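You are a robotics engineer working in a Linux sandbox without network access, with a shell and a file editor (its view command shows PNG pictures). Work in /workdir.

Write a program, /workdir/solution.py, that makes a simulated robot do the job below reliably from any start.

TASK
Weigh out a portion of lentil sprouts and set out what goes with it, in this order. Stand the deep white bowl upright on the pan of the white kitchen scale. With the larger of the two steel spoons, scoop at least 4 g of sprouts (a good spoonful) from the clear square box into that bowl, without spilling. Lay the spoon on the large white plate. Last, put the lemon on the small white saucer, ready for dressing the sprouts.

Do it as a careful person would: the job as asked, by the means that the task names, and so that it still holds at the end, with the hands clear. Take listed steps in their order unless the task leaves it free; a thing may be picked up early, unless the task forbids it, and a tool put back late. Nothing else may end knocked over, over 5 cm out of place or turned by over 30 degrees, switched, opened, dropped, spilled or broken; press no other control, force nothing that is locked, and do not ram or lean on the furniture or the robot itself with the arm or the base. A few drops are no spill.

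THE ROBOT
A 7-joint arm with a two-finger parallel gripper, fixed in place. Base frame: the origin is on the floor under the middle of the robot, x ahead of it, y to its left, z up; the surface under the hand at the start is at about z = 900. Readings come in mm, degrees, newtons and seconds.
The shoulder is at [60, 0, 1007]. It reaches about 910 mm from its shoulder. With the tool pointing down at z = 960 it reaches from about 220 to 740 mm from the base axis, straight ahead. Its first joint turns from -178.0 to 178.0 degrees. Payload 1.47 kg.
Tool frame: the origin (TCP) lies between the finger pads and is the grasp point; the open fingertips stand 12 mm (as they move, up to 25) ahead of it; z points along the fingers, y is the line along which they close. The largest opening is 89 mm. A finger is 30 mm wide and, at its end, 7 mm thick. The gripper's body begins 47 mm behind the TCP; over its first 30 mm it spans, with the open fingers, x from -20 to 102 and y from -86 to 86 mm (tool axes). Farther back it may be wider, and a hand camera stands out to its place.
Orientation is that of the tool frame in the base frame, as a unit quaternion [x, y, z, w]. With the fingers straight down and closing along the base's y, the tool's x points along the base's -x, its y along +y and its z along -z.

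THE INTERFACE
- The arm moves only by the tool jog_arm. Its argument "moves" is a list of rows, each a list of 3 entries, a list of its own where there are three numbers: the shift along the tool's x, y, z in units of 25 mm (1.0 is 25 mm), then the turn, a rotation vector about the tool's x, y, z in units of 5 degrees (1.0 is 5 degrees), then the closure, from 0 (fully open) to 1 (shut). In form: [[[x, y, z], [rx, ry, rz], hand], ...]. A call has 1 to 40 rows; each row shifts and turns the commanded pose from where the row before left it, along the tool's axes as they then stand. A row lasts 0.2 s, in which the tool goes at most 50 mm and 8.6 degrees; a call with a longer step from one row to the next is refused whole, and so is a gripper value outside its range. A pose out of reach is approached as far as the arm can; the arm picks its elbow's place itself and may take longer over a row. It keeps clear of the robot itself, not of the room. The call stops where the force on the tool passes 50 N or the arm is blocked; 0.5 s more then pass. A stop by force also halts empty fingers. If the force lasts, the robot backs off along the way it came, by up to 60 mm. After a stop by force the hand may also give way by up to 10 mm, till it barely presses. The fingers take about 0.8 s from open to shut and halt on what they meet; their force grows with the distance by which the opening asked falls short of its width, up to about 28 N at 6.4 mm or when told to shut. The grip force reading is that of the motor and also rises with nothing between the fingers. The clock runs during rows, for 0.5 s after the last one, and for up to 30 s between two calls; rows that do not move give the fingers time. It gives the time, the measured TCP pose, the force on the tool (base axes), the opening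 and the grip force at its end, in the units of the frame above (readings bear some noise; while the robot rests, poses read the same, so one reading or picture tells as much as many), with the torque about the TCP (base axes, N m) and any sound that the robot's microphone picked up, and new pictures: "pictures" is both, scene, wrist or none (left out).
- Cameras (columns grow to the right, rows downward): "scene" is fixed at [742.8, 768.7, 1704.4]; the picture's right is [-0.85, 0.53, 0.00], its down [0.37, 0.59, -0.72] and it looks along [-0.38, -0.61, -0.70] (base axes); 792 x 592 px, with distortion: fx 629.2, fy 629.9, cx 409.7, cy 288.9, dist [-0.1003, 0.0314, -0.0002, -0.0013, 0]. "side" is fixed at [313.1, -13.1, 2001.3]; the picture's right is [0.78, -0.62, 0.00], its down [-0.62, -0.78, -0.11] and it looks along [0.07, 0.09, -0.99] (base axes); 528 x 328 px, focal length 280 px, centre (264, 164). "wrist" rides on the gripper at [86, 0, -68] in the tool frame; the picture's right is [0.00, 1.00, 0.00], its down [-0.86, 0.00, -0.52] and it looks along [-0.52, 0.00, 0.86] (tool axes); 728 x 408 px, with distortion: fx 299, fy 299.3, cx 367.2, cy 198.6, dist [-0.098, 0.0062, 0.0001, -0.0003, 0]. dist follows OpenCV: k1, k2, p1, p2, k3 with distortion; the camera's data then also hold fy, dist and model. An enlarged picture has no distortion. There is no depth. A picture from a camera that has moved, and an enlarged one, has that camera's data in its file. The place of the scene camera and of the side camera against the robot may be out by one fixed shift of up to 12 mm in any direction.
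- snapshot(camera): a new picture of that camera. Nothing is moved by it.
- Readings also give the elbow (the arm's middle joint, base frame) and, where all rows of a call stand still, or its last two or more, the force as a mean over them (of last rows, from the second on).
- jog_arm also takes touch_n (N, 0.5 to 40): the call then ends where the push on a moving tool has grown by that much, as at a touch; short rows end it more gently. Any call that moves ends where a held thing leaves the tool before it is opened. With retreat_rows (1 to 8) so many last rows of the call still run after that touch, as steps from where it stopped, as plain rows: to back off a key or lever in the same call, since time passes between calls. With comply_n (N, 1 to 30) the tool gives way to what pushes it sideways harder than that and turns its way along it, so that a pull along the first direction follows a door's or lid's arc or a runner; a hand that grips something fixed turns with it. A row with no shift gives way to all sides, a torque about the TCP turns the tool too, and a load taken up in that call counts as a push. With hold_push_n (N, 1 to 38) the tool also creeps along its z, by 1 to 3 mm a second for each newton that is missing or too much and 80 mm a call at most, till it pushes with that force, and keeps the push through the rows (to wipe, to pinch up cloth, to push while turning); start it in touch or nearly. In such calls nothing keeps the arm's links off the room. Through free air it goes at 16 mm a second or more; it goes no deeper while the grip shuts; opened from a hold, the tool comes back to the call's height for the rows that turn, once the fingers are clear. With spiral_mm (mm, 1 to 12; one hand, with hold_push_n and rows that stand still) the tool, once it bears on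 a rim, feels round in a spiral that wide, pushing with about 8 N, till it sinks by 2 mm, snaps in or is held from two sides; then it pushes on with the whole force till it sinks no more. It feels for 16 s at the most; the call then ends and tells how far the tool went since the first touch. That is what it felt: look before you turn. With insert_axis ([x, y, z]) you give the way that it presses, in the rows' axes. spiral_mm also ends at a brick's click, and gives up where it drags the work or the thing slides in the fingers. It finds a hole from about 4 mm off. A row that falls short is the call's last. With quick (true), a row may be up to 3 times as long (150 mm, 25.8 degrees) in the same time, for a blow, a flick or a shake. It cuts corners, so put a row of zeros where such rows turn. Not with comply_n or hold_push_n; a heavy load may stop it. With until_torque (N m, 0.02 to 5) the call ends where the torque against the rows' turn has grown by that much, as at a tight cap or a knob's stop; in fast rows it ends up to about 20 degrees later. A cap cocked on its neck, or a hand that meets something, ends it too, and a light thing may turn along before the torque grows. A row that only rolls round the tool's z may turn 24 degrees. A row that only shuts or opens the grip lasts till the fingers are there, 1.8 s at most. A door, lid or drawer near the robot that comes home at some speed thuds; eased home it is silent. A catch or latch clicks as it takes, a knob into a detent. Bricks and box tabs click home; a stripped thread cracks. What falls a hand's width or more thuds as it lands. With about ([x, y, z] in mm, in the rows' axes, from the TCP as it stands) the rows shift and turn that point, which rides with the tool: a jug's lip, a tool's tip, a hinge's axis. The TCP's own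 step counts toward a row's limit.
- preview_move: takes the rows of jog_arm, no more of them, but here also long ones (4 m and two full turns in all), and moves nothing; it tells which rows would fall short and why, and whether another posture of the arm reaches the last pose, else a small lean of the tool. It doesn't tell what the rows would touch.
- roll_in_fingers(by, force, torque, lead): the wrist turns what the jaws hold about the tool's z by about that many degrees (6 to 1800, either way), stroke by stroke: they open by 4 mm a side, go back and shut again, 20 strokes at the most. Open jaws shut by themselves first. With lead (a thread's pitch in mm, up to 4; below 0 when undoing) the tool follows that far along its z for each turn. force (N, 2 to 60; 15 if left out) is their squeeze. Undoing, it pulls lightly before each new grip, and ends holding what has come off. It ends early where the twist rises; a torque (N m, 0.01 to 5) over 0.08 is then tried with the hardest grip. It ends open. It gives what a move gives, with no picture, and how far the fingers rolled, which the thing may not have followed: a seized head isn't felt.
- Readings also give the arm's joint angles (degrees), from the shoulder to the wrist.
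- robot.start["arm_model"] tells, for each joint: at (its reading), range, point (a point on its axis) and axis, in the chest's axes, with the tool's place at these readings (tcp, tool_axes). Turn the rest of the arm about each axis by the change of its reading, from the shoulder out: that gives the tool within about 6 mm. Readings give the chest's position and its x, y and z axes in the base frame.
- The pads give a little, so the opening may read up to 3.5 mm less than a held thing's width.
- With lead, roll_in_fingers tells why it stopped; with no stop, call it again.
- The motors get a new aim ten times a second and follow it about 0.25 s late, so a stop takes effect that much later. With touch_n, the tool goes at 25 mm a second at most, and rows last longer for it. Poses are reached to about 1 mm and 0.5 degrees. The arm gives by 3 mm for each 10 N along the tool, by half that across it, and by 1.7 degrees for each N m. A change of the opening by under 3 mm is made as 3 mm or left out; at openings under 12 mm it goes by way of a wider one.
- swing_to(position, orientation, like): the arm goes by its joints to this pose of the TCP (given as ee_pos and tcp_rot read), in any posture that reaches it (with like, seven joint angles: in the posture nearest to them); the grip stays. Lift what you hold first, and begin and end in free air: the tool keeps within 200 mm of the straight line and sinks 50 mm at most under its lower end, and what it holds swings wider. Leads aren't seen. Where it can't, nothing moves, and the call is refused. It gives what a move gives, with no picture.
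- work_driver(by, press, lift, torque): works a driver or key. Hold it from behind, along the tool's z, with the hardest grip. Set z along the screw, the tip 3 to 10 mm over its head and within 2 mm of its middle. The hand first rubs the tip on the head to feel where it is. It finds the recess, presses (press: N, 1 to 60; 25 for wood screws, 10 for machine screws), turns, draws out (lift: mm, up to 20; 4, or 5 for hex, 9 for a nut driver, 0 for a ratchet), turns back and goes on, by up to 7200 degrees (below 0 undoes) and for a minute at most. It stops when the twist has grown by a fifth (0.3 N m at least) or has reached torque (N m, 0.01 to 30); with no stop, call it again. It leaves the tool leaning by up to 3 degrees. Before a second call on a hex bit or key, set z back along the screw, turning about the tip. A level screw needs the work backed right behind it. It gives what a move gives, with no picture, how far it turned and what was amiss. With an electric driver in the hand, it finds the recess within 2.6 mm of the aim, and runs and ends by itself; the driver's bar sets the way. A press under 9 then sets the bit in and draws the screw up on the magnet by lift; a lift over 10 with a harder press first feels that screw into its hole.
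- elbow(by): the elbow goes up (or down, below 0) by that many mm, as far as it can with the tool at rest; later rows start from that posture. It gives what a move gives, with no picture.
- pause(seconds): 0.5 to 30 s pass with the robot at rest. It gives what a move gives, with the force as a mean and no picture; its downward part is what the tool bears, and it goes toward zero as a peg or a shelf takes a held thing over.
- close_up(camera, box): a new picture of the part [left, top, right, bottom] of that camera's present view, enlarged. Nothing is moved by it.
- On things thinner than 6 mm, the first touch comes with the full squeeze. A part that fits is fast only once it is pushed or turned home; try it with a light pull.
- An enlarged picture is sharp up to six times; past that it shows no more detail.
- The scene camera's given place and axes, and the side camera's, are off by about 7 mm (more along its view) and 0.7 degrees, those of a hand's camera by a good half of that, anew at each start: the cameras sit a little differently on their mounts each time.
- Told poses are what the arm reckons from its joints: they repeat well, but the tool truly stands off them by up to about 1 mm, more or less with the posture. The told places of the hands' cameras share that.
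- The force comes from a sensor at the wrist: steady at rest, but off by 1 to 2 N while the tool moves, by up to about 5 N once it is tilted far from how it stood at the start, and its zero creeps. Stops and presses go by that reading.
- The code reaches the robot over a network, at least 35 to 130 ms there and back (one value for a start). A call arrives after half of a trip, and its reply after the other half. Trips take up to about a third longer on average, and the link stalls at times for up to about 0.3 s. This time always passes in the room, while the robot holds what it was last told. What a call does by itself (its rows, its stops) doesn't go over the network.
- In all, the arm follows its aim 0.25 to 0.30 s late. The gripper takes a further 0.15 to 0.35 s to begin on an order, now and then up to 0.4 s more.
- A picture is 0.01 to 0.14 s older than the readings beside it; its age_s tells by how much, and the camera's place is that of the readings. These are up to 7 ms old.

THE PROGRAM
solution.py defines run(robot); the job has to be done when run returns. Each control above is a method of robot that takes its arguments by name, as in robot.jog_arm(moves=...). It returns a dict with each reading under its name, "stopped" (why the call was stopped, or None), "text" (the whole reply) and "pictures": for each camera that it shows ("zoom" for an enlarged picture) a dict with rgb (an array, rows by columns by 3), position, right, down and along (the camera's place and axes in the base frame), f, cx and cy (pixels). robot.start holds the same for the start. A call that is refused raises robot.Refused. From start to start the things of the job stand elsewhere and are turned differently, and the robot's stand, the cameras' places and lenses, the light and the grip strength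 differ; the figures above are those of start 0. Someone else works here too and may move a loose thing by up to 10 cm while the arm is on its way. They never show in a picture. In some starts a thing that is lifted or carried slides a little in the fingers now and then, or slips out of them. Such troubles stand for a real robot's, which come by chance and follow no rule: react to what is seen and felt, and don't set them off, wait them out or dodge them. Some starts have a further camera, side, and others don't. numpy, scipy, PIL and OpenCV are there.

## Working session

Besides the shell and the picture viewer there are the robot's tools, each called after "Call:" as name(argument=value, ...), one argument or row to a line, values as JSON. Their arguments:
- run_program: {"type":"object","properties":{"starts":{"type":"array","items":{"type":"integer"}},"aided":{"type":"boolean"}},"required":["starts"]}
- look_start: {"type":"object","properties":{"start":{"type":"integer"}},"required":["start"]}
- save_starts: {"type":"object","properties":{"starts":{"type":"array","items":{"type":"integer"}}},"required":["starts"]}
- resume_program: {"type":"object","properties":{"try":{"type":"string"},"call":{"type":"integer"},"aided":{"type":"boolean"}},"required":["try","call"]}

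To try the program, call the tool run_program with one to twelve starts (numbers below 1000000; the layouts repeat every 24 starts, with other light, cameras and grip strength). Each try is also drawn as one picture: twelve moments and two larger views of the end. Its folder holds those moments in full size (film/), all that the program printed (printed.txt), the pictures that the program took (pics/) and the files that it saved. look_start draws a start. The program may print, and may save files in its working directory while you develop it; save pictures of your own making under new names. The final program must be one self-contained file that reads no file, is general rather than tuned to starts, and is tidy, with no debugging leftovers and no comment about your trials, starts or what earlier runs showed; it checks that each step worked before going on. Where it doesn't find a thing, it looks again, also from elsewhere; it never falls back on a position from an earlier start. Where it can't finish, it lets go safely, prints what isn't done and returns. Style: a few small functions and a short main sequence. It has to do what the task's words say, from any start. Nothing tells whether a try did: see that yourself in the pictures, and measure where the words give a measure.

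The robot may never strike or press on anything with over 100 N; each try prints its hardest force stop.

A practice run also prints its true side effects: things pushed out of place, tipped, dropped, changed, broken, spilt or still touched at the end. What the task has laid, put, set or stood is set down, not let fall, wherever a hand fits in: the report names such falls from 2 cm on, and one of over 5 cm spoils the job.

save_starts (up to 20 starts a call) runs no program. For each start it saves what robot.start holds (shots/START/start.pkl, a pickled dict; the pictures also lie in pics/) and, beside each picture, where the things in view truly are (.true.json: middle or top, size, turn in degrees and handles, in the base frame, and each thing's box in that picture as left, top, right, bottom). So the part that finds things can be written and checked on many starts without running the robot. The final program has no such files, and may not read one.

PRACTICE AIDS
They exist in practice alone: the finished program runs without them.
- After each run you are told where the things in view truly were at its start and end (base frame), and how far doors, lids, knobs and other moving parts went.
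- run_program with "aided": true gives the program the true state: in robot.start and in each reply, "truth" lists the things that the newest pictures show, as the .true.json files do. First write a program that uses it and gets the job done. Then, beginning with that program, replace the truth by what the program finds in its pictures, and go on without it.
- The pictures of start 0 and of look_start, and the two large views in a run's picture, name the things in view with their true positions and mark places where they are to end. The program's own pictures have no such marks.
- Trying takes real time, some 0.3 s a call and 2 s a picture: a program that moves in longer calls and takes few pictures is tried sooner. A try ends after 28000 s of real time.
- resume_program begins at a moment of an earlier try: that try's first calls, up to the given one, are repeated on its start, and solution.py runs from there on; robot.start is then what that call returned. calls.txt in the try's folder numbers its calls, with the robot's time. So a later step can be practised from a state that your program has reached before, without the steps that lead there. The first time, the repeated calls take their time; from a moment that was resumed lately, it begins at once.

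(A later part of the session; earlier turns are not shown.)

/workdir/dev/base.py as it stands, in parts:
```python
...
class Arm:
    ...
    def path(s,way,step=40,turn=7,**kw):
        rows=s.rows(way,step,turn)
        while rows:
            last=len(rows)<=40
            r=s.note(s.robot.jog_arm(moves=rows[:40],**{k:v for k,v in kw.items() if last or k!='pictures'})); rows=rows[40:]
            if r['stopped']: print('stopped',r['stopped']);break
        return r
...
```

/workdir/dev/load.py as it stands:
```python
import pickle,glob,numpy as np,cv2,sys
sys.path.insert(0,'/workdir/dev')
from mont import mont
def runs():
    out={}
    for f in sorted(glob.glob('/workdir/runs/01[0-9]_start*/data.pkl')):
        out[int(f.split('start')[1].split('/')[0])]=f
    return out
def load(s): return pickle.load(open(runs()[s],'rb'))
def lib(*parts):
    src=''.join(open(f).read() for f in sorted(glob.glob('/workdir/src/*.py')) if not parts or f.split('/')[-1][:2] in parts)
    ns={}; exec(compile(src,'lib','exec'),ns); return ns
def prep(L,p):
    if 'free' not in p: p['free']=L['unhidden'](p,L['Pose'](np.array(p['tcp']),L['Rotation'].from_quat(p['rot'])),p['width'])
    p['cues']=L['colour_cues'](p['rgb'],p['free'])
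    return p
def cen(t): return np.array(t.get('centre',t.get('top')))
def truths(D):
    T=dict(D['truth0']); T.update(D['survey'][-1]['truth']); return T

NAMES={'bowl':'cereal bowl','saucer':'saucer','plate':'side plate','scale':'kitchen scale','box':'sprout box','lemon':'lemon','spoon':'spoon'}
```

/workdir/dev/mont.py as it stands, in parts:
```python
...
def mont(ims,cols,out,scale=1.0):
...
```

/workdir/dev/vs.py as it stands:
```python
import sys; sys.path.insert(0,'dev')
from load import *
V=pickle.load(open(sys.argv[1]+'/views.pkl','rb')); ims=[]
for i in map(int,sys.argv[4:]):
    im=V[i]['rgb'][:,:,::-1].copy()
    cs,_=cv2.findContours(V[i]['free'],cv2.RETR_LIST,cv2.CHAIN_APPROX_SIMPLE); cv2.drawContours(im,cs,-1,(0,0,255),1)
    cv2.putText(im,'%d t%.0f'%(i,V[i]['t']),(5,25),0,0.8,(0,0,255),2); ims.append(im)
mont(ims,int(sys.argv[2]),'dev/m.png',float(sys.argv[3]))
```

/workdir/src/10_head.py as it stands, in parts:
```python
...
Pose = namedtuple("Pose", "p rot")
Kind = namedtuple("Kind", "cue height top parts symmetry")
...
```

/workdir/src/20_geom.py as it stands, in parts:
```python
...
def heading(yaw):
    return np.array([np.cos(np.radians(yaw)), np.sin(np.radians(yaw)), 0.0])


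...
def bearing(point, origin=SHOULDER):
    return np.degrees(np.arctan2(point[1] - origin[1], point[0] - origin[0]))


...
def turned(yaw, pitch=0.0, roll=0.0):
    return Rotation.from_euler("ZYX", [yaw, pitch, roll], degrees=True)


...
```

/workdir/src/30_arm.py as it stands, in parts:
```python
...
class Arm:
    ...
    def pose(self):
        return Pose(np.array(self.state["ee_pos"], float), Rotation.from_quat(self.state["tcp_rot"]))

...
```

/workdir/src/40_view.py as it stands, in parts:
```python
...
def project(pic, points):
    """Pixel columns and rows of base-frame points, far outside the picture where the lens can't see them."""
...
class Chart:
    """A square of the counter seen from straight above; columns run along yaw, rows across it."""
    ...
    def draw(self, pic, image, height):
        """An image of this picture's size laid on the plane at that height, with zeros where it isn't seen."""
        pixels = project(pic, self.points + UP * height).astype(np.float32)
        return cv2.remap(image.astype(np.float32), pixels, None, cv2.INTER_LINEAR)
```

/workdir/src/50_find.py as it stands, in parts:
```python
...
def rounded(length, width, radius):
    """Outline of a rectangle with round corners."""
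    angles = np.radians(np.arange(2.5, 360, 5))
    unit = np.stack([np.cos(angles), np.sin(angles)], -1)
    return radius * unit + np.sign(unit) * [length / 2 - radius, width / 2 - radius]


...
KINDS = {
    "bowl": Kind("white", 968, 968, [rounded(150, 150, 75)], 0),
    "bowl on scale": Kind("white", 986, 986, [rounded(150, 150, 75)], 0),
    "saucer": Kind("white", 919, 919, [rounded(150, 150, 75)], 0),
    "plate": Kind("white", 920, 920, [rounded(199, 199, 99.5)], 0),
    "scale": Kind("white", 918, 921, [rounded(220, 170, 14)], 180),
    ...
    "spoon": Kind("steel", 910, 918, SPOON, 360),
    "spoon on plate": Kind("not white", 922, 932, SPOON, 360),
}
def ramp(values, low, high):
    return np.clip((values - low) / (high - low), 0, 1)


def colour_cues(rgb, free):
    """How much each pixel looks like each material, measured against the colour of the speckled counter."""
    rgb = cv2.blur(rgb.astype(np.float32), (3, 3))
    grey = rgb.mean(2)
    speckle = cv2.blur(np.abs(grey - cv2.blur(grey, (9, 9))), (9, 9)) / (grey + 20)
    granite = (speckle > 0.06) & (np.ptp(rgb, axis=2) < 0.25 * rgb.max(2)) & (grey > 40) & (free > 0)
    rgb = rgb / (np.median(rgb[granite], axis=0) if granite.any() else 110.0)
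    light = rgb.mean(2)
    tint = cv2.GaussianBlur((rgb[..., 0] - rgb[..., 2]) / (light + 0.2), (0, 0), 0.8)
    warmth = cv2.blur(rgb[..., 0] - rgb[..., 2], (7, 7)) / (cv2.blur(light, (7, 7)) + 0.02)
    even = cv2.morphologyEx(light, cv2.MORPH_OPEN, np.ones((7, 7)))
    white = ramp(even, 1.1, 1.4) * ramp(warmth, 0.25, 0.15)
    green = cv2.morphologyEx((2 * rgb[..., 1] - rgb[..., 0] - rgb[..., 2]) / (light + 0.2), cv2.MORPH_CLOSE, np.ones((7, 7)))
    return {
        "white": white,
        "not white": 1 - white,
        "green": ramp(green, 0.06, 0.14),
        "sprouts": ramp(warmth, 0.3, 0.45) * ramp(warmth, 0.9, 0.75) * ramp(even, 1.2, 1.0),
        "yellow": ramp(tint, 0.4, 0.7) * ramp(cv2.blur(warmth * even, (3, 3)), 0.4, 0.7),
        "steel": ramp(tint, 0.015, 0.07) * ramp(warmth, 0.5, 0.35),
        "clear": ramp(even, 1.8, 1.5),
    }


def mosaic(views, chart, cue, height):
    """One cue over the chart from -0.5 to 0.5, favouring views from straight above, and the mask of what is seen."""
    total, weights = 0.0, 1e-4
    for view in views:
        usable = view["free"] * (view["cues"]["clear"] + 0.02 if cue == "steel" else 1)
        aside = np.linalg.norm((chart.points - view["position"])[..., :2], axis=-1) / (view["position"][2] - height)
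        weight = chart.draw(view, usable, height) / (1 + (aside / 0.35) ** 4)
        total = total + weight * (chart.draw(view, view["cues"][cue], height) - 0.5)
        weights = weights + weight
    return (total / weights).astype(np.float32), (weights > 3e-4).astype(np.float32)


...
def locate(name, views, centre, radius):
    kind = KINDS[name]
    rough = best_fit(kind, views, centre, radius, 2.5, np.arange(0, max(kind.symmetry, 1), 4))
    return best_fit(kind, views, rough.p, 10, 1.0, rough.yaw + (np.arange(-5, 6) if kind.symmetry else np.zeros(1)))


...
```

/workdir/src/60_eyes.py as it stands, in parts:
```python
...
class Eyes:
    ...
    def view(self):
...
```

View /workdir/start0/pics/000_scene.png

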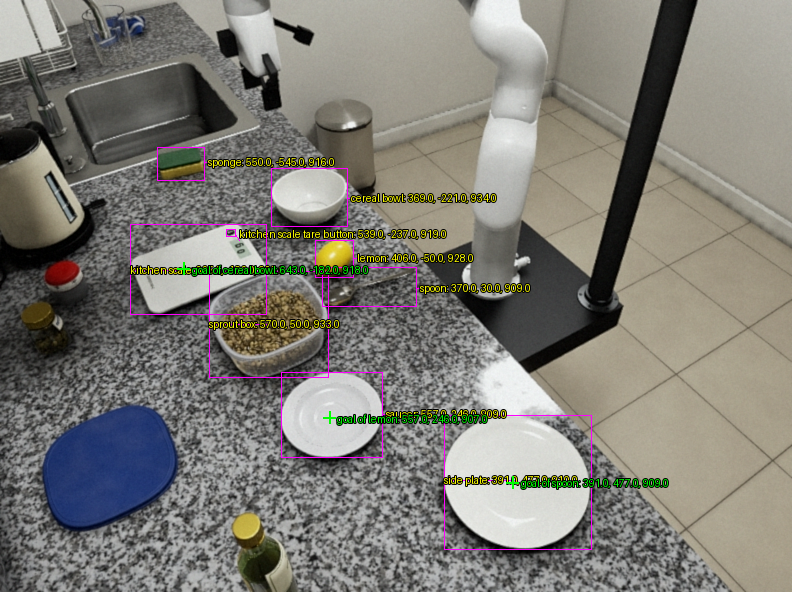

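```bash
cd /workdir && cat runs/015_start66/log.txt | cut -c1-190; ls runs/015_start66; cat dev/mont.py; cat dev/e7.py dev/e8.py | head -60
```

```text
3.0 [   3  400 1180   90    0    0] [  5 -11  -2  94   0  98 -90] F [0.2, 0.2, 0.3] w 88.7   
4.6 [   0  404 1189   99  -19    0] [   2   -7  -12   88   17  103 -105] F [-0.5, 0.0, 0.4] w 88.7   
7.1 [  14  404 1187   98  -19    0] [   8   -7   -5   89   18  104 -106] F [-0.4, -0.7, 0.4] w 88.7   
9.6 [  28  405 1188   98  -19    0] [  14   -6    2   89   18  104 -106] F [0.0, -0.4, 0.3] w 88.7   
12.2 [  42  404 1187   98  -19    0] [  21   -6    9   88   19  104 -107] F [0.3, -0.2, 0.3] w 88.7   
14.7 [  56  403 1188   98  -19    0] [  27   -7   15   88   20  105 -108] F [-0.1, -0.3, 0.3] w 88.7   
17.2 [  70  405 1188   98  -19    0] [  33   -7   22   88   20  105 -108] F [0.2, -0.4, 0.0] w 88.7   
19.8 [  84  404 1187   99  -19    0] [  40   -8   29   88   22  105 -110] F [0.2, -0.2, 0.3] w 88.7   
22.3 [  98  404 1187   98  -19    0] [  46   -8   36   88   23  105 -111] F [0.4, -0.2, 0.3] w 88.7   
  see bowl v7 0.85 [476. 141.] 0.0 err [-2. -1.]
  see scale v7 0.88 [603. 347.] 45 err [-3. -2.]
  see display v7 0.77 [544. 286.] 45 err None
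  see spoon v7 0.71 [224. 256.] 135 err [ 2. -4.]
  see box v7 0.61 [399. 471.] 43 err [-4. -3.]
  see plate v7 0.83 [ 11. 546.] 0.0 err [-1. -3.]
  see lemon v7 0.85 [380. 271.] 101 err [-1. -4.]
  see saucer v7 0.87 [248. 654.] 0.0 err [-2. -4.]
37.5 [  19  400 1180    0    0    0] [ 16 -11   2  94   0  98   0] F [-0.2, 0.0, 0.2] w 50.0   
39.2 [   8  433 1074    1    0   20] [  9  -8 -11 109  18  82 -13] F [-0.1, -0.6, 0.4] w 50.0   
  see bowl v8 0.79 [478. 141.] 0.0 err [-0. -1.]
41.1 [   8  434 1049    1    0   20] [  9  -7 -11 112  19  79 -15] F [0.1, -0.6, 0.0] w 50.0   
45.2 [  9 434 965  -1   0  20] [ 10  -5 -10 124  21  66 -18] F [-0.1, -0.6, 0.4] w 50.0   touch
46.9 [  9 434 965  -1   0  19] [ 10  -5 -10 124  20  65 -18] F [0.1, -0.5, 0.2] w 12.4   
48.5 [   9  435 1011   -1    0   20] [  9  -6 -10 118  19  73 -15] F [-0.2, -0.4, -3.1] w 12.4 bowl  
51.8 [  33  588 1023  -90    0   19] [ 25   7   9 105  -1  48  91] F [0.2, -0.5, -3.2] w 12.4 bowl  
  in hand bowl off [3. 1. 0.] tilt 1 w 12.4
  see scale v9 0.75 [607. 349.] 45 err [ 1. -0.]
  see display v9 0.38 [546. 287.] 45 err None
54.1 [  33  593 1022  -91    0   19] [ 25   8   9 104  -2  48  92] F [-0.5, -0.1, -2.9] w 12.4 bowl  
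56.1 [ 33 593 995 -90   0  19] [ 25   9   9 108  -2  44  92] F [-0.3, -0.1, -3.2] w 12.4 bowl  touch
59.2 [ 33 594 982 -90   0  19] [ 25  10   8 109  -2  42  92] F [-0.1, -0.2, -1.1] w 12.4 bowl stopped in row 12: the force on the tool changed by as much  touch
60.6 [ 33 594 983 -90   0  19] [ 25  10   8 109  -2  42  92] F [-0.3, -0.1, 0.0] w 39.6   
61.9 [  33  582 1015  -90    0   20] [ 25   6   9 108  -2  46  91] F [-0.2, 0.2, 0.0] w 39.6   
63.1 [  33  582 1076  -90    0   20] [ 24   5   9 100  -1  56  91] F [-0.3, 0.1, -0.1] w 39.6   
66.6 [  33  556 1095    0  -33    0] [ 24  -8   8 118   2  37  -1] F [-0.7, 0.0, -0.1] w 39.6   
  MOVED cereal bowl [616.0, 363.0, 993.0] -33.0 -> [621.0, 364.0, 952.0] -33.0 tilt 0
  see bowl on scale v10 0.51 [621. 364.] 0.0 err [-0. -0.]
68.9 [  41  514 1099   -9  -28    0] [ 27 -14  14 121  -2  45  10] F [-0.4, -0.2, 0.0] w 39.6   
  see display v11 0.82 [546. 288.] 45 err None
  read 333
73.4 [  57  400 1180    0    0    0] [ 55 -11   2  93   0  98   0] F [0.0, 0.2, -0.2] w 33.7   
77.1 [  55  302 1036   80  -30    0] [ 73 -42 -30 141  11  74 -89] F [0.2, -0.9, 0.2] w 33.7   
  see spoon v12 0.74 [223. 258.] 135 err [ 1. -2.]
79.4 [  56  303 1012   79  -30    0] [ 73 -41 -31 145  11  70 -91] F [0.1, -0.8, 0.1] w 33.7   
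83.6 [ 58 306 931  77 -30   0] [ 76 -36 -35 155  13  56 -96] F [0.2, -0.9, 0.6] w 33.7   touch
85.3 [ 58 306 931  77 -30   0] [ 76 -36 -35 155  13  56 -96] F [0.2, -0.8, 0.4] w 7.2   
  spoon tilt 1 7.2
87.5 [ 58 306 931  77 -30   0] [ 76 -36 -35 155  13  56 -96] F [0.0, -0.8, 0.4] w 20.0   
88.7 [ 58 306 931  77 -30   0] [ 76 -36 -35 155  13  56 -96] F [0.0, -0.8, 0.5] w 20.0   
90.2 [ 58 306 931  77 -30   0] [ 76 -36 -35 155  13  56 -96] F [0.1, -0.9, 0.6] w 7.2   
  spoon tilt 1 7.2
92.6 [ 58 306 952  77 -30   0] [ 75 -38 -33 153  12  59 -94] F [0.2, -0.7, -0.3] w 7.2 spoon  
93.8 [  58  306 1029   76  -30    0] [ 74 -41 -29 143  12  72 -88] F [0.5, -0.5, -0.5] w 7.2 spoon  
97.8 [  61  502 1082  -41  -30    0] [ 24 -15  41 119 -14  52  53] F [-0.1, 0.5, -0.5] w 7.2 spoon  
  in hand spoon off [ 3. -0. -1.] tilt 1 w 7.2
  see box v15 0.77 [401. 473.] 42 err [-2. -1.]
101.3 [  57  540 1039  -38   10    0] [26 23 39 79 -8 90 44] F [0.3, -0.1, 0.2] w 7.2 spoon  
105.7 [  57  545 1028  -38  -33    0] [ 26  -4  37 120 -31  42  64] F [-0.8, 0.4, -0.1] w 7.2 spoon  
109.1 [  37  607 1032  -36  -33    0] [ 17   9  27 106 -36  46  63] F [-0.2, 0.6, -0.3] w 7.2 spoon  
  in hand spoon off [ 3. -0. -1.] tilt 2 w 7.2
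  see bowl on scale v16 0.60 [622. 364.] 0.0 err [ 1. -0.]
114.5 [  34  610 1013  -65   22   57] [-14  10  42 118  77  35   7] F [-0.3, -0.8, 0.0] w 7.2 spoon  
117.7 [  37  608 1032  -36  -33    0] [ 18   9  25 106 -36  45  63] F [0.0, 0.6, -0.1] w 7.2 spoon  
119.3 [  40  516 1099   -9  -29    0] [ 20 -15  20 120   1  45   8] F [-0.1, 0.3, -0.3] w 7.2 spoon  
  in hand spoon off [ 3. -0. -0.] tilt 5 w 7.2
  see display v17 0.87 [546. 288.] 45 err None
  read 333
125.8 [  95  553 1033    0  -27    0] [ 48  -6  46 120   7  37  -5] F [-0.1, -0.6, -0.3] w 7.2 spoon  
  in hand spoon off [ 2. -0. -0.] tilt 11 w 7.2
  see plate v18 0.88 [ 11. 549.] 0.0 err [-1. -0.]
127.7 [  95  557 1035    0  -28    0] [ 48  -5  46 120   7  36  -5] F [-0.1, -0.5, -0.3] w 7.2 spoon  
131.8 [ 95 555 959   0 -27   0] [ 48   2  47 128  -4  24   3] F [-0.5, -0.4, -0.4] w 7.2 spoon stopped in row 16: the force on the tool changed by as much  touch
133.2 [ 95 555 959   0 -27   0] [ 48   2  47 127  -4  24   4] F [-0.1, -0.4, 0.4] w 30.1   
134.5 [ 95 539 990   0 -27   0] [ 48  -6  46 128   8  29  -5] F [-0.1, -0.2, -0.1] w 30.1   
135.6 [  95  540 1050    0  -27    0] [ 49 -10  44 121  11  40  -8] F [0.0, -0.5, -0.1] w 30.1   
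136.7 [  95  471 1101    0  -25    0] [ 53 -26  34 124  21  54 -16] F [-0.1, -0.4, 0.1] w 30.1   
  MOVED spoon [11.0, 547.0, 1011.0] 95.0 -> [12.0, 547.0, 922.0] 95.0 tilt 5
  see spoon on plate v19 0.71 [ 11. 543.] 95 err [-1. -4.]
142.9 [  40  400 1180    0    0    0] [ 39 -11   1  94   0  98   0] F [-0.2, 0.1, 0.1] w 88.7   
145.4 [  39  414 1042   62  -18    0] [ 47 -19 -14 126  14  66 -73] F [0.1, -0.5, 0.0] w 88.7   
  see lemon v20 0.86 [382. 271.] 100 err [ 1. -4.]
147.6 [  39  417 1017   61  -18    0] [ 46 -18 -14 129  14  62 -73] F [-0.1, -0.3, 0.5] w 88.7   
151.8 [ 40 420 934  60 -18   0] [ 48 -12 -14 138  18  47 -78] F [-0.1, -0.5, 0.1] w 88.7   touch
154.0 [ 40 421 935  60 -18   0] [ 48 -12 -14 138  18  47 -78] F [-0.7, -1.8, 2.6] w 54.0   
155.9 [  40  421 1020   60  -18    0] [ 49 -18 -15 129  13  61 -72] F [-0.3, -0.4, -1.2] w 54.0 lemon  
159.9 [  74  680 1023    0  -18    0] [74 27  1 77 -1 58  1] F [0.2, -0.4, -0.8] w 54.0 lemon  
  in hand lemon off [ 5.  0. -1.] tilt 1 w 54.0
  see saucer v21 0.73 [249. 656.] 0.0 err [-1. -2.]
161.8 [  74  683 1023    0  -18    0] [74 28  1 76 -1 58  1] F [-0.5, -0.1, -1.1] w 54.0 lemon  
165.3 [ 74 684 953   0 -18   0] [73 30  1 85 -1 48  0] F [0.0, 0.1, -1.2] w 54.0 lemon  touch
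168.2 [ 74 684 940   0 -18   0] [73 30  1 86 -1 46  1] F [-0.1, -0.6, 0.3] w 54.0 lemon stopped in row 11: the force on the tool changed by as much  touch
169.6 [ 74 684 940   0 -18   0] [73 30  1 86 -1 46  1] F [0.1, -0.3, 0.1] w 74.3   
170.9 [ 74 673 974   0 -18   0] [73 27  2 86 -1 49  1] F [0.0, -0.3, 0.1] w 74.3   
172.1 [  74  673 1033    0  -18    0] [72 25  2 78 -2 58  1] F [0.4, 0.0, -0.1] w 74.3   
173.8 [  74  569 1096    0  -34    0] [ 71  -6   3 117   0  36   0] F [-0.5, -0.1, 0.0] w 74.3   
  MOVED lemon [248.0, 658.0, 1015.0] -107.0 -> [251.0, 661.0, 932.0] -107.0 tilt 0
  see lemon v22 0.88 [251. 659.] 73 err [-0. -2.]
calls.txt
film
film.png
log.txt
pics
printed.txt
solution.py
views.pkl
import sys,cv2,numpy as np,pickle
def mont(ims,cols,out,scale=1.0):
    h=max(i.shape[0] for i in ims);w=max(i.shape[1] for i in ims)
    rows=(len(ims)+cols-1)//cols
    M=np.zeros((rows*h,cols*w,3),np.uint8)
    for k,i in enumerate(ims):
        if i.ndim==2:i=np.dstack([i]*3)
        M[k//cols*h:k//cols*h+i.shape[0],k%cols*w:k%cols*w+i.shape[1]]=i
    if scale!=1: M=cv2.resize(M,None,fx=scale,fy=scale,interpolation=cv2.INTER_AREA)
    cv2.imwrite(out,M)
if __name__=='__main__':
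    cam=sys.argv[1];ims=[]
    for s in sys.argv[4:]:
        im=pickle.load(open(f'shots/{s}/start.pkl','rb'))['pictures'][cam]['rgb'][:,:,::-1].copy()
        cv2.putText(im,s,(5,25),0,0.9,(0,0,255),2);ims.append(im)
    mont(ims,int(sys.argv[2]),'dev/m.png',float(sys.argv[3]))


import pickle
def run(robot):
    arm=Arm(robot); T={t['name']:t for t in robot.start['truth']}
    pan=np.array(T['kitchen scale pan']['top']); out=[]
    arm.regroup(-16); arm.set_opening(0)
    rot=hand_rot(-16,20)
    g=Pose(pan+[20,0,0]-rot.apply([-15,0,25]),rot)
    arm.travel([[shifted(g,60*UP),g]]); arm.follow([shifted(g,8*UP)],step=10)
    arm.follow([shifted(g,-5*UP)],step=1,touch_n=1.5)
    sc=robot.start['pictures']['scene']
    u,v=project(sc,[540,-182,918])
    for k in range(14):
        z=robot.close_up(camera='scene',box=[int(u-40),int(v-30),int(u+40),int(v+30)])['pictures']['zoom']; out.append(z)
        arm.state=robot.jog_arm(moves=[[list(rot.inv().apply([0,0,-0.37])/25),[0,0,0],1],[[0,0,0],[0,0,0],1]])
        if arm.state['force'][2]>25: break
    arm.follow([shifted(g,60*UP)])
    pickle.dump(out,open('zooms.pkl','wb'))


def run(robot):
    arm=Arm(robot); arm.closure=1.0
    sc=robot.snapshot(camera='scene')['pictures']['scene']
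    for k in range(8):
        u,v=project(sc,arm.pose.p-[0,0,25])
        robot.close_up(camera='scene',box=[int(u-70),int(v-52),int(u+70),int(v+52)])
        arm.follow([shifted(arm.pose,12*UP)],step=6,pictures='wrist')
        s=arm.state; t=[t for t in s['truth'] if t['name']=='spoon']
        print(s['t'],s['ee_pos'],s['width'],s['grasp_force'],s['force'],s['stopped'],[(x['centre'],x['tilt']) for x in t])
```

```bash
cd /workdir && cat dev/mm.py; python3 dev/vs.py runs/015_start66 3 0.6 8 9 10 12 15 16 18 19 20 21 22 11
```

```text
import sys,cv2
sys.path.insert(0,'dev')
from mont import mont
ims=[]
for f in sys.argv[3:]:
    im=cv2.imread(f); cv2.putText(im,'/'.join(f.split('/')[1::2])[:-4],(5,18),0,0.55,(0,0,255),2); ims.append(im)
mont(ims,int(sys.argv[1]),'dev/m.png',float(sys.argv[2]))
```

View /workdir/dev/m.png

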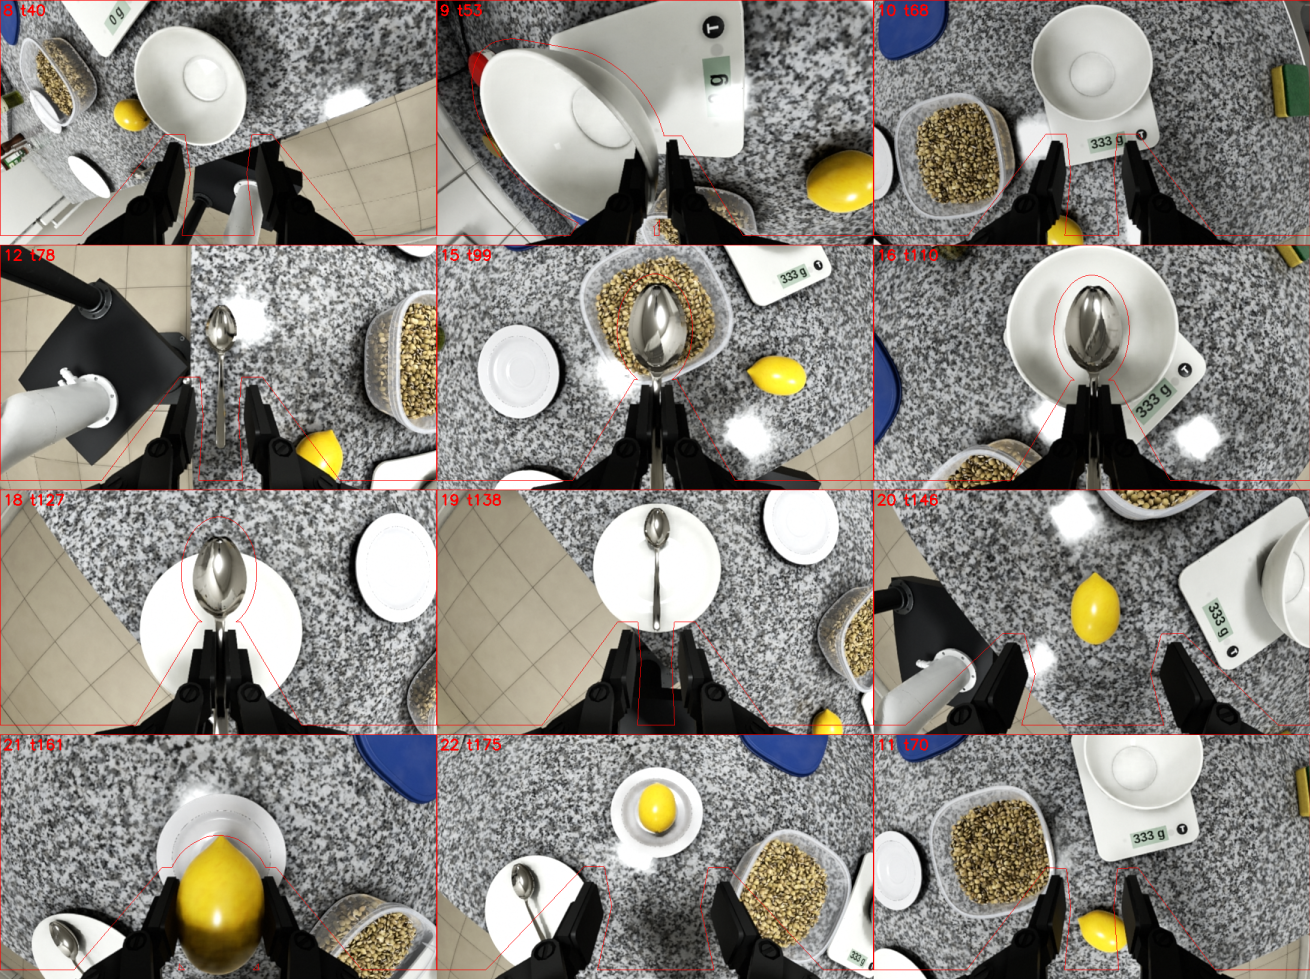

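```bash
cd /workdir && python3 - <<'E'
import re
s=open('src/50_find.py').read()
s=s.replace('''    white = ramp(even, 1.1, 1.4) * ramp(warmth, 0.25, 0.15)
''','''    rough = 1 - even / (cv2.morphologyEx(light, cv2.MORPH_CLOSE, np.ones((7, 7))) + 1e-3)
    white = np.maximum(ramp(even, 1.2, 1.5), ramp(even, 0.7, 0.9) * ramp(rough, 0.2, 0.1)) * ramp(warmth, 0.25, 0.15)
''')
open('src/50_find.py','w').write(s)
E
cat > dev/cv.py <<'E'
import sys; sys.path.insert(0,'dev')
from load import *
L=lib(); globals().update(L)
cue=sys.argv[1]; ims=[]
for a in sys.argv[4:]:
    r,i=a.split(':'); V=pickle.load(open(glob.glob('runs/'+r)[0]+'/views.pkl','rb')); v=V[int(i)]
    c=colour_cues(v['rgb'],v['free']); ims+= [v['rgb'][:,:,::-1]]+[(c[k]*255).astype(np.uint8) for k in cue.split(',')]
mont(ims,int(sys.argv[2]),'dev/m.png',float(sys.argv[3]))
E
python3 dev/cv.py white 4 0.45 015_start67:8 015_start63:10 015_start70:10 015_start71:10 015_start66:9 015_start66:16 015_start66:21 015_start66:3
time python3 dev/ev.py "bowl,saucer,plate,scale,bowl on scale,spoon on plate" 'runs/015*' 'runs/013*'
```

```text
('bowl on scale', 1, 'spoon') 4 score [0.57 0.58] ('13_start60', 13) err [2.3 4.5] ('13_start60', 13) false [0.33 0.37]
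('bowl on scale', 1, None) 6 score [0.39 0.48] ('15_start70', 10) err [ 3.4 10.8] ('15_start71', 10) false [0.35 0.38]
('bowl', 1, None) 14 score [0.45 0.62] ('15_start67', 8) err [3.6 9.4] ('15_start71', 8) false [0.41 0.57]
('bowl', 8, None) 12 score [0.64 0.72] ('15_start62', 7) err [2.3 7.5] ('15_start71', 7) false [0.27 0.32]
('plate', 1, 'spoon') 4 score [0.61 0.66] ('13_start61', 15) err [2.2 2.4] ('13_start60', 15) false [0.3  0.35]
('plate', 8, None) 12 score [0.54 0.71] ('15_start62', 7) err [3.3 9.6] ('15_start71', 7) false [0.23 0.24]
('saucer', 1, 'lemon') 7 score [0.6  0.69] ('15_start66', 21) err [3.4 3.5] ('13_start61', 17) false [0.21 0.26]
('saucer', 8, None) 12 score [0.7  0.78] ('15_start67', 7) err [ 6.5 10.4] ('13_start60', 7) false [0.3  0.35]
('scale', 1, 'bowl') 8 score [0.65 0.72] ('15_start71', 9) err [2.7 8.6] ('15_start71', 9) false [0.44 0.62]
('scale', 8, None) 12 score [0.69 0.79] ('15_start67', 7) err [5.  8.8] ('15_start71', 7) false [0.24 0.48]
('spoon on plate', 1, None) 2 score [0.61 0.63] ('15_start68', 19) err [4.5 5.4] ('15_start66', 19) false [0.35 0.37]
real	0m47.974s
user	1m17.264s
sys	0m13.863s
```

View /workdir/dev/m.png

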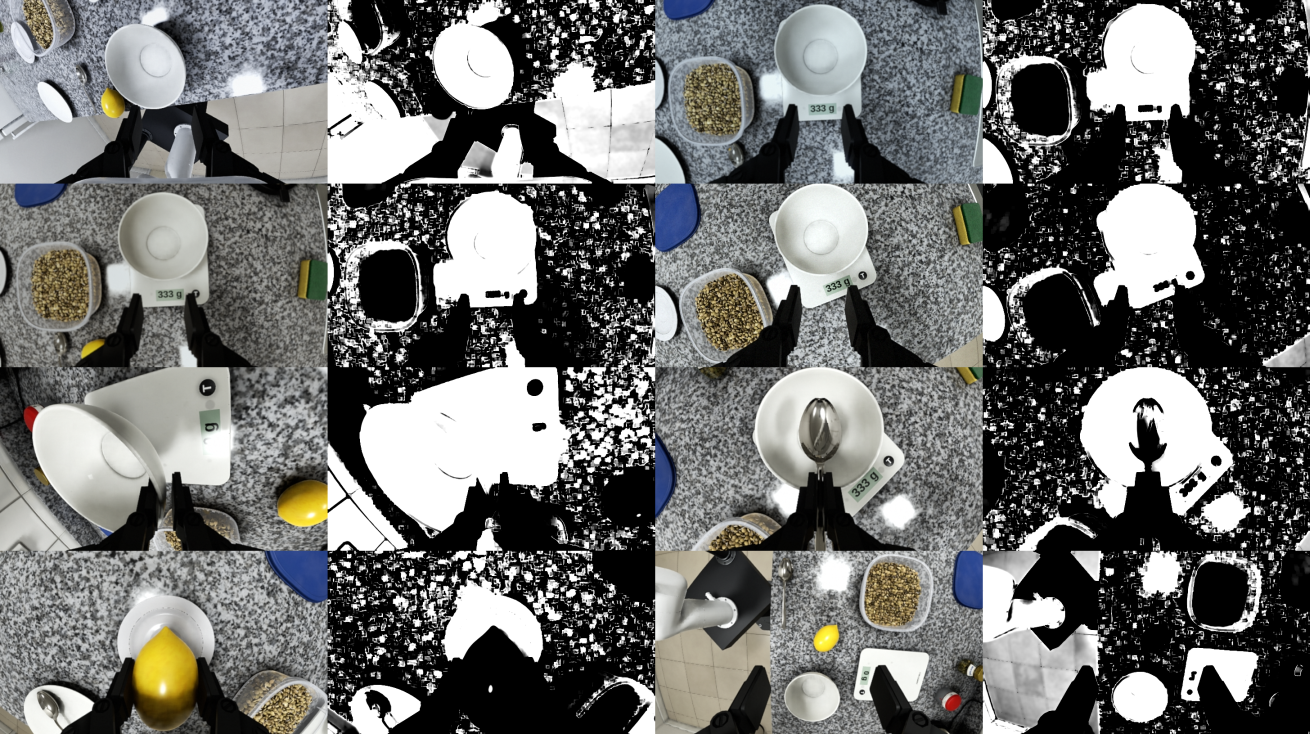

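```bash
cd /workdir && python3 - <<'E'
import re
s=open('src/50_find.py').read()
s=s.replace('''    white = np.maximum(ramp(even, 1.2, 1.5), ramp(even, 0.7, 0.9) * ramp(rough, 0.2, 0.1)) * ramp(warmth, 0.25, 0.15)
''','''    white = np.maximum(ramp(even, 1.2, 1.5), ramp(even, 0.7, 0.9) * ramp(rough, 0.16, 0.08)) * ramp(warmth, 0.25, 0.15)
    white = cv2.morphologyEx(white, cv2.MORPH_OPEN, cv2.getStructuringElement(cv2.MORPH_ELLIPSE, (19, 19)))
    slope = cv2.morphologyEx(light, cv2.MORPH_GRADIENT, np.ones((5, 5))) / (light + 0.2)
''')
s=s.replace('''        "not white"''','''        "plain": white * ramp(slope, 0.07, 0.04),
        "not white"''')
s=s.replace('Kind("white", 986, 986, [rounded(150, 150, 75)], 0)','Kind("plain", 986, 986, [rounded(140, 140, 70)], 0)')
open('src/50_find.py','w').write(s)
E
python3 dev/cv.py white,plain 6 0.32 015_start67:8 015_start63:10 015_start70:10 015_start71:10 015_start66:9 015_start66:16 015_start66:21 015_start66:3 015_start66:19 015_start66:18
time python3 dev/ev.py "bowl,saucer,plate,scale,bowl on scale,spoon on plate" 'runs/015*' 'runs/013*'
```

```text
('bowl on scale', 1, 'spoon') 4 score [0.55 0.79] ('13_start60', 13) err [2.  3.6] ('13_start60', 13) false [0.74 0.75]
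('bowl on scale', 1, None) 6 score [0.5  0.65] ('15_start70', 10) err [3.4 9.7] ('15_start71', 10) false [0.59 0.61]
('bowl', 1, None) 14 score [0.41 0.69] ('15_start67', 10) err [ 4.2 12.9] ('15_start67', 10) false [0.52 0.62]
('bowl', 8, None) 12 score [0.65 0.81] ('15_start62', 7) err [2.3 7.5] ('15_start71', 7) false [0.3  0.35]
('plate', 1, 'spoon') 4 score [0.73 0.77] ('13_start61', 15) err [2.3 2.8] ('13_start61', 15) false [0.44 0.5 ]
('plate', 8, None) 12 score [0.6  0.79] ('15_start62', 7) err [4.  9.7] ('15_start71', 7) false [0.22 0.24]
('saucer', 1, 'lemon') 7 score [0.76 0.84] ('15_start66', 21) err [3.4 3.5] ('13_start61', 17) false [0.42 0.48]
('saucer', 8, None) 12 score [0.71 0.84] ('15_start67', 7) err [ 6.5 11.4] ('13_start60', 7) false [0.32 0.37]
('scale', 1, 'bowl') 8 score [0.72 0.82] ('15_start65', 9) err [2.4 8.3] ('15_start71', 9) false [0.55 0.82]
('scale', 8, None) 12 score [0.6  0.72] ('15_start67', 7) err [5.4 9.6] ('15_start71', 7) false [0.29 0.57]
('spoon on plate', 1, None) 2 score [0.67 0.68] ('15_start68', 19) err [6.1 6.4] ('15_start68', 19) false [0.37 0.38]
real	0m53.594s
user	1m25.686s
sys	0m16.393s
```

View /workdir/dev/m.png

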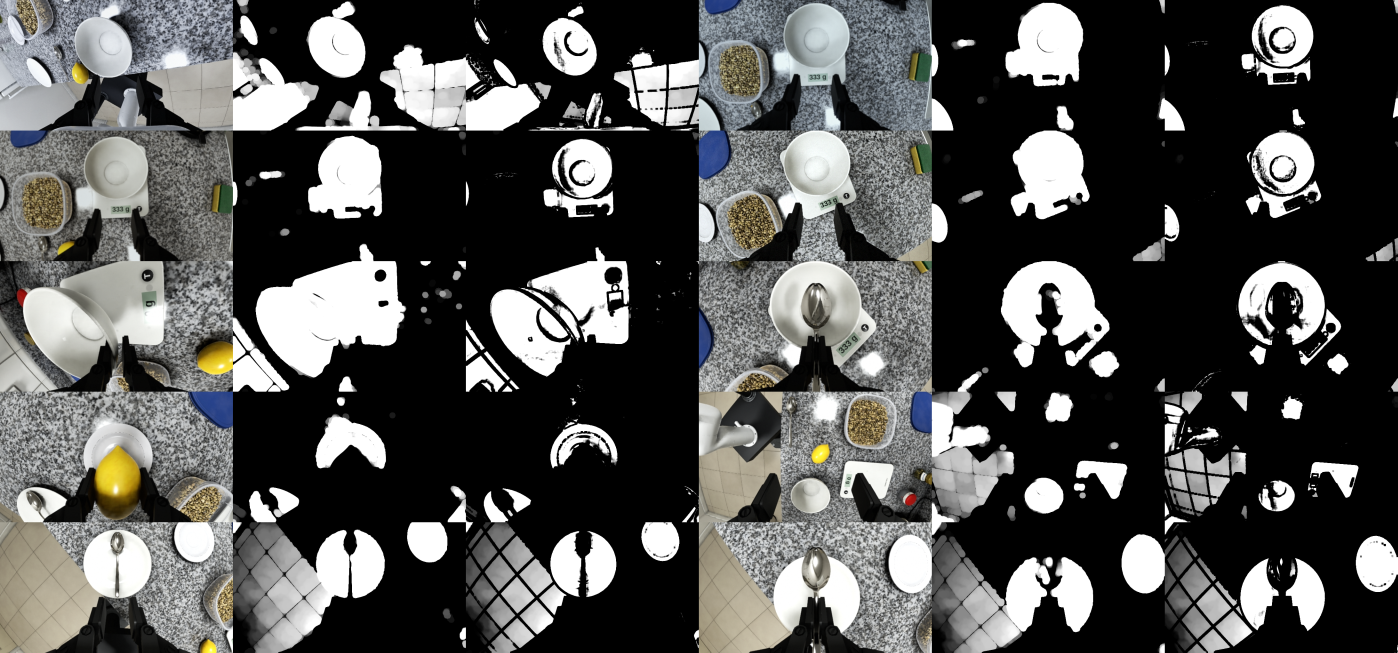

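```bash
cd /workdir && cat > dev/ch.py <<'E'
import sys; sys.path.insert(0,'dev')
from load import *
L=lib(); globals().update(L)
N=dict(NAMES); N.update({'bowl on scale':'cereal bowl','spoon on plate':'spoon'})
name=sys.argv[1]; ims=[]; k=KINDS[name]
for a in sys.argv[4:]:
    r,i=a.split(':'); V=pickle.load(open(glob.glob('runs/'+r)[0]+'/views.pkl','rb')); v=V[int(i)]
    v['cues']=colour_cues(v['rgb'],v['free']); t=v['truth'][N[name]]
    f=locate(name,[v],np.array(t['centre']),130)
    ch=Chart(f.p,140,1.0); im=ch.draw(v,v['rgb'],k.height)[:,:,::-1].astype(np.uint8).copy()
    m,seen=mosaic([v],ch,k.cue,k.height); m=np.dstack([((m+.5)*255).astype(np.uint8)]*3)
    for q in (im,m):
        for part in k.parts:
            cv2.polylines(q,[(part@np.array([heading(f.yaw)[:2],heading(f.yaw+90)[:2]])+140).astype(np.int32)],True,(0,0,255),1)
        cv2.circle(q,tuple(((np.array(t['centre'])-f.p)[:2]+140).astype(int).tolist()),2,(0,255,0),-1)
    cv2.putText(im,'%s %.2f h%.0f'%(a[-6:],f.score,v['position'][2]-k.height),(5,18),0,0.55,(0,0,255),2); ims+=[im,m]
mont(ims,int(sys.argv[2]),'dev/m.png',float(sys.argv[3]))
E
python3 dev/ch.py bowl 4 1 015_start67:8 015_start67:10 015_start66:8 015_start71:8 015_start63:8 015_start70:8
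```

```text
(no output)
```

View /workdir/dev/m.png

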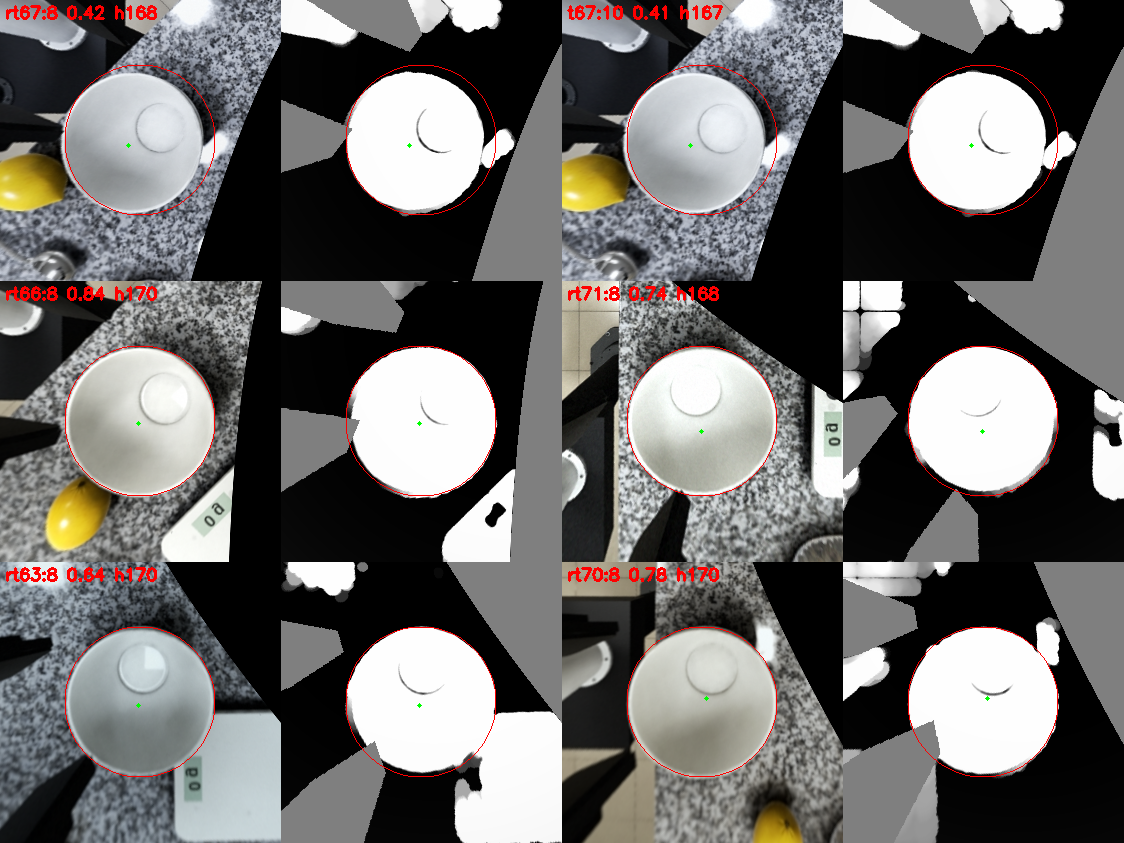

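```bash
cd /workdir && cat > dev/t3.py <<'E'
import sys; sys.path.insert(0,'dev')
from load import *
L=lib(); globals().update(L)
ims=[]
for d in ['015_start67','015_start66','015_start71','013_start60']:
    V=pickle.load(open('runs/'+d+'/views.pkl','rb'))[:8]
    g=np.array([v['rgb'].mean(2) for v in V]); m=np.median(g,0)
    im=cv2.resize(np.clip(m*2,0,255).astype(np.uint8)[190:330,200:540],None,fx=2,fy=2); im=np.dstack([im]*3)
    v=V[0]; P=Pose(v['tcp'],Rotation.from_quat(v['rot']))
    for s in (-1,1):
        for x in (-15,15):
            for y in (0,7):
                u=project(v,P.p+P.rot.apply([x,s*(v['width']/2+y),12])); cv2.circle(im,tuple(((u-[200,190])*2).astype(int).tolist()),2,(0,0,255),-1)
    ims.append(im)
mont(ims,2,'dev/m.png',1)
E
python3 dev/t3.py
```

```text
(no output)
```

View /workdir/dev/m.png

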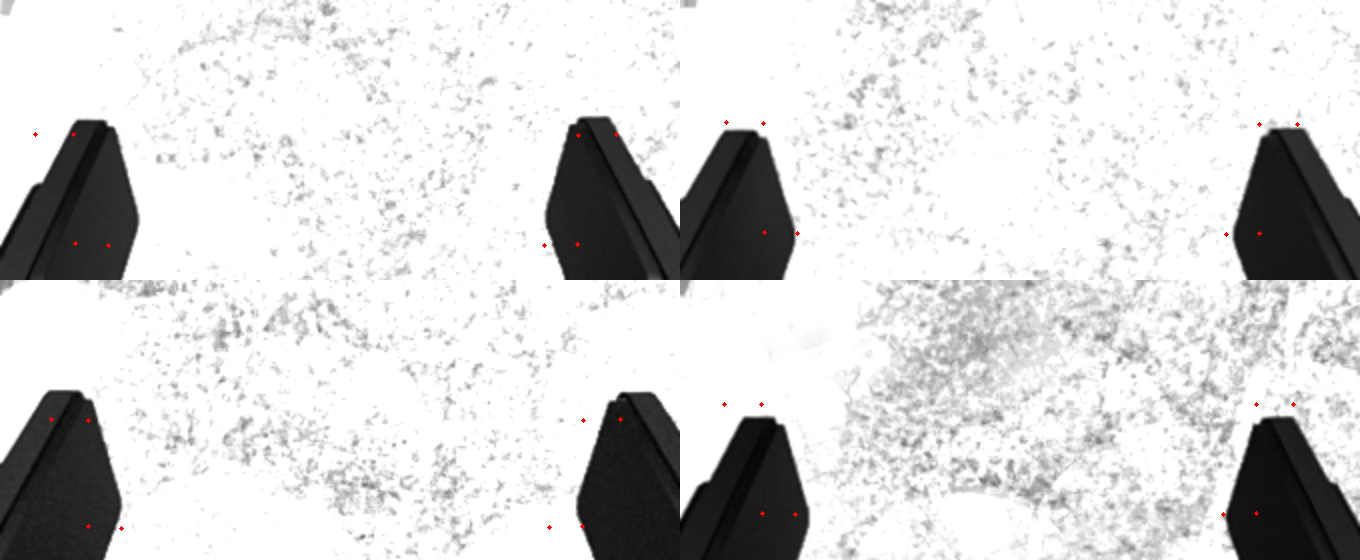

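```bash
cd /workdir && cat > dev/t4.py <<'E'
import sys; sys.path.insert(0,'dev')
from load import *
from scipy.optimize import least_squares
from multiprocessing import Pool
cv2.setNumThreads(1)
L=lib(); globals().update(L)
TIP=np.array(eval(sys.argv[1]))
def mount_shift(views,pose):
    tips=pose.p+pose.rot.apply([TIP*[1,-1,1],TIP])
    grey=np.median([view["rgb"].mean(2) for view in views],0)
    dark=cv2.morphologyEx((grey<0.55*np.median(grey)).astype(np.uint8),cv2.MORPH_OPEN,np.ones((9,9)))
    seen=[]
    for left,top in project(views[-1],tips).astype(int)-45:
        rows,columns=np.nonzero(dark[top:top+90,left:left+90])
        seen.append((left+columns[rows<rows.min()+3].mean(),top+rows.min()-0.5))
    r=least_squares(lambda s:(project(views[-1],tips-pose.rot.apply(s))-seen).ravel(),np.zeros(3))
    return r.x,np.abs(r.fun).max()
def one(d):
    V=pickle.load(open(d+'/views.pkl','rb')); v=V[7]
    s,res=mount_shift(V[:8],Pose(v['tcp'],Rotation.from_quat(v['rot'])))
    out=[]
    N=dict(NAMES); N.update({'bowl on scale':'cereal bowl','spoon on plate':'spoon'})
    for v in V: v['cues']=colour_cues(v['rgb'],v['free']); v['p0']=np.array(v['position'])
    for i,v in enumerate(V):
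        for name,n,c,r in v.get('asks',[]):
            if name not in N or n not in(1,8): continue
            t=v['truth'].get(N[name]); row=[name,n]
            if t is None: continue
            for k in (0,1):
                for p in V: p['position']=p['p0']+k*Rotation.from_quat(p['rot']).apply(s)
                f=locate(name,V[i-n+1:i+1],np.array(t['centre']),25)
                e=(f.p-t['centre'])*[1,1,0]; x=Rotation.from_quat(v['rot']).apply([1,0,0]); 
                if n==8: x=heading(bearing(f.p)+90)
                row+=[f.score,*turned(-bearing(x,(0,0))).apply(e)[:2]]
            out.append(row)
    print(d,s.round(1),'%.1f'%res,flush=True)
    return out
R=sum(Pool(2).map(one,sorted(glob.glob('runs/015*')+glob.glob('runs/013*'))),[])
np.set_printoptions(suppress=True,linewidth=200)
for key in sorted({tuple(r[:2]) for r in R}):
    A=np.array([r[2:] for r in R if tuple(r[:2])==key])
    print(key,len(A),'score',A[:,0].min().round(2),A[:,3].min().round(2),'| mean',A[:,[1,2]].mean(0).round(1),A[:,[4,5]].mean(0).round(1),'| sd',A[:,[1,2]].std(0).round(1),A[:,[4,5]].std(0).round(1))
E
time python3 dev/t4.py "[15,48.,12]"
```

```text
runs/015_start62 [-5.6  2.8  4.3] 0.6
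runs/013_start60 [ 4.   0.6 -1.4] 0.2
runs/015_start63 [-1.1  1.1  0.3] 1.6
runs/015_start64 [0.1 2.  0.2] 0.5
runs/013_start61 [-1.   1.1  6.3] 0.1
runs/015_start65 [-2.8 -2.2 -3.3] 0.1
runs/015_start66 [-1.5  1.5  2.2] 0.7
runs/015_start68 [0.8 0.1 2.8] 0.3
runs/015_start67 [ 4.9 -1.7 -7.9] 1.2
runs/015_start70 [2.9 0.6 1. ] 0.3
runs/015_start71 [-10.5  -2.1   2.5] 0.8
runs/015_start72 [1.  1.2 3.8] 0.9
('bowl', 1) 14 score 0.41 0.62 | mean [ 3.5 -3.7] [ 1.  -1.8] | sd [4.4 3.8] [2.2 1.5]
('bowl', 8) 12 score 0.65 0.67 | mean [-0.5  0.6] [-0.5  0.1] | sd [3.1 2.1] [1.4 1.4]
('bowl on scale', 1) 10 score 0.5 0.52 | mean [ 1.6 -0.8] [ 0.9 -0.7] | sd [3.7 1.7] [2.2 1.6]
('box', 1) 4 score 0.64 0.67 | mean [-2.4 -0.3] [-1.7 -0.7] | sd [2.2 0.5] [2.2 0.9]
('box', 8) 12 score 0.5 0.51 | mean [0.7 3.9] [0.5 4.3] | sd [3.3 3.1] [1.6 1.9]
('lemon', 1) 6 score 0.8 0.81 | mean [ 0.4 -0.4] [ 1.7 -1. ] | sd [4.8 0.9] [5.5 1. ]
('lemon', 8) 12 score 0.67 0.66 | mean [0.4 1.3] [0. 1.] | sd [4.5 2.6] [2.3 2.6]
('plate', 1) 4 score 0.73 0.77 | mean [-0.4 -0.3] [ 0.9 -0.9] | sd [1.7 1.2] [1.9 0.5]
('plate', 8) 12 score 0.6 0.68 | mean [-0.  2.] [-0.4  1.7] | sd [3.3 3.2] [1.6 2.1]
('saucer', 1) 7 score 0.76 0.73 | mean [-2.3 -0.7] [-0.2 -1.2] | sd [1.6 0.9] [1.8 0.6]
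('saucer', 8) 12 score 0.71 0.8 | mean [-0.2  4.8] [-0.7  5.1] | sd [3.7 4.4] [2.  2.8]
('scale', 1) 8 score 0.73 0.74 | mean [0.6 0.1] [-0.6  0.4] | sd [3.7 1.7] [1.8 1.3]
('scale', 8) 12 score 0.6 0.71 | mean [-0.1  2.6] [-0.4  2.7] | sd [3.6 3.4] [1.8 2. ]
('spoon', 1) 5 score 0.66 0.66 | mean [-2.4 -0.1] [-1.7 -0.3] | sd [2.4 1.6] [1.1 1.3]
('spoon', 8) 12 score 0.44 0.43 | mean [0.3 2. ] [-0.3  1.3] | sd [3.7 2. ] [1.8 1.5]
('spoon on plate', 1) 2 score 0.67 0.67 | mean [-6.1 -0.5] [-5.5 -1. ] | sd [0.2 1. ] [2.1 0.2]
real	0m37.126s
user	1m4.993s
sys	0m0.833s
```

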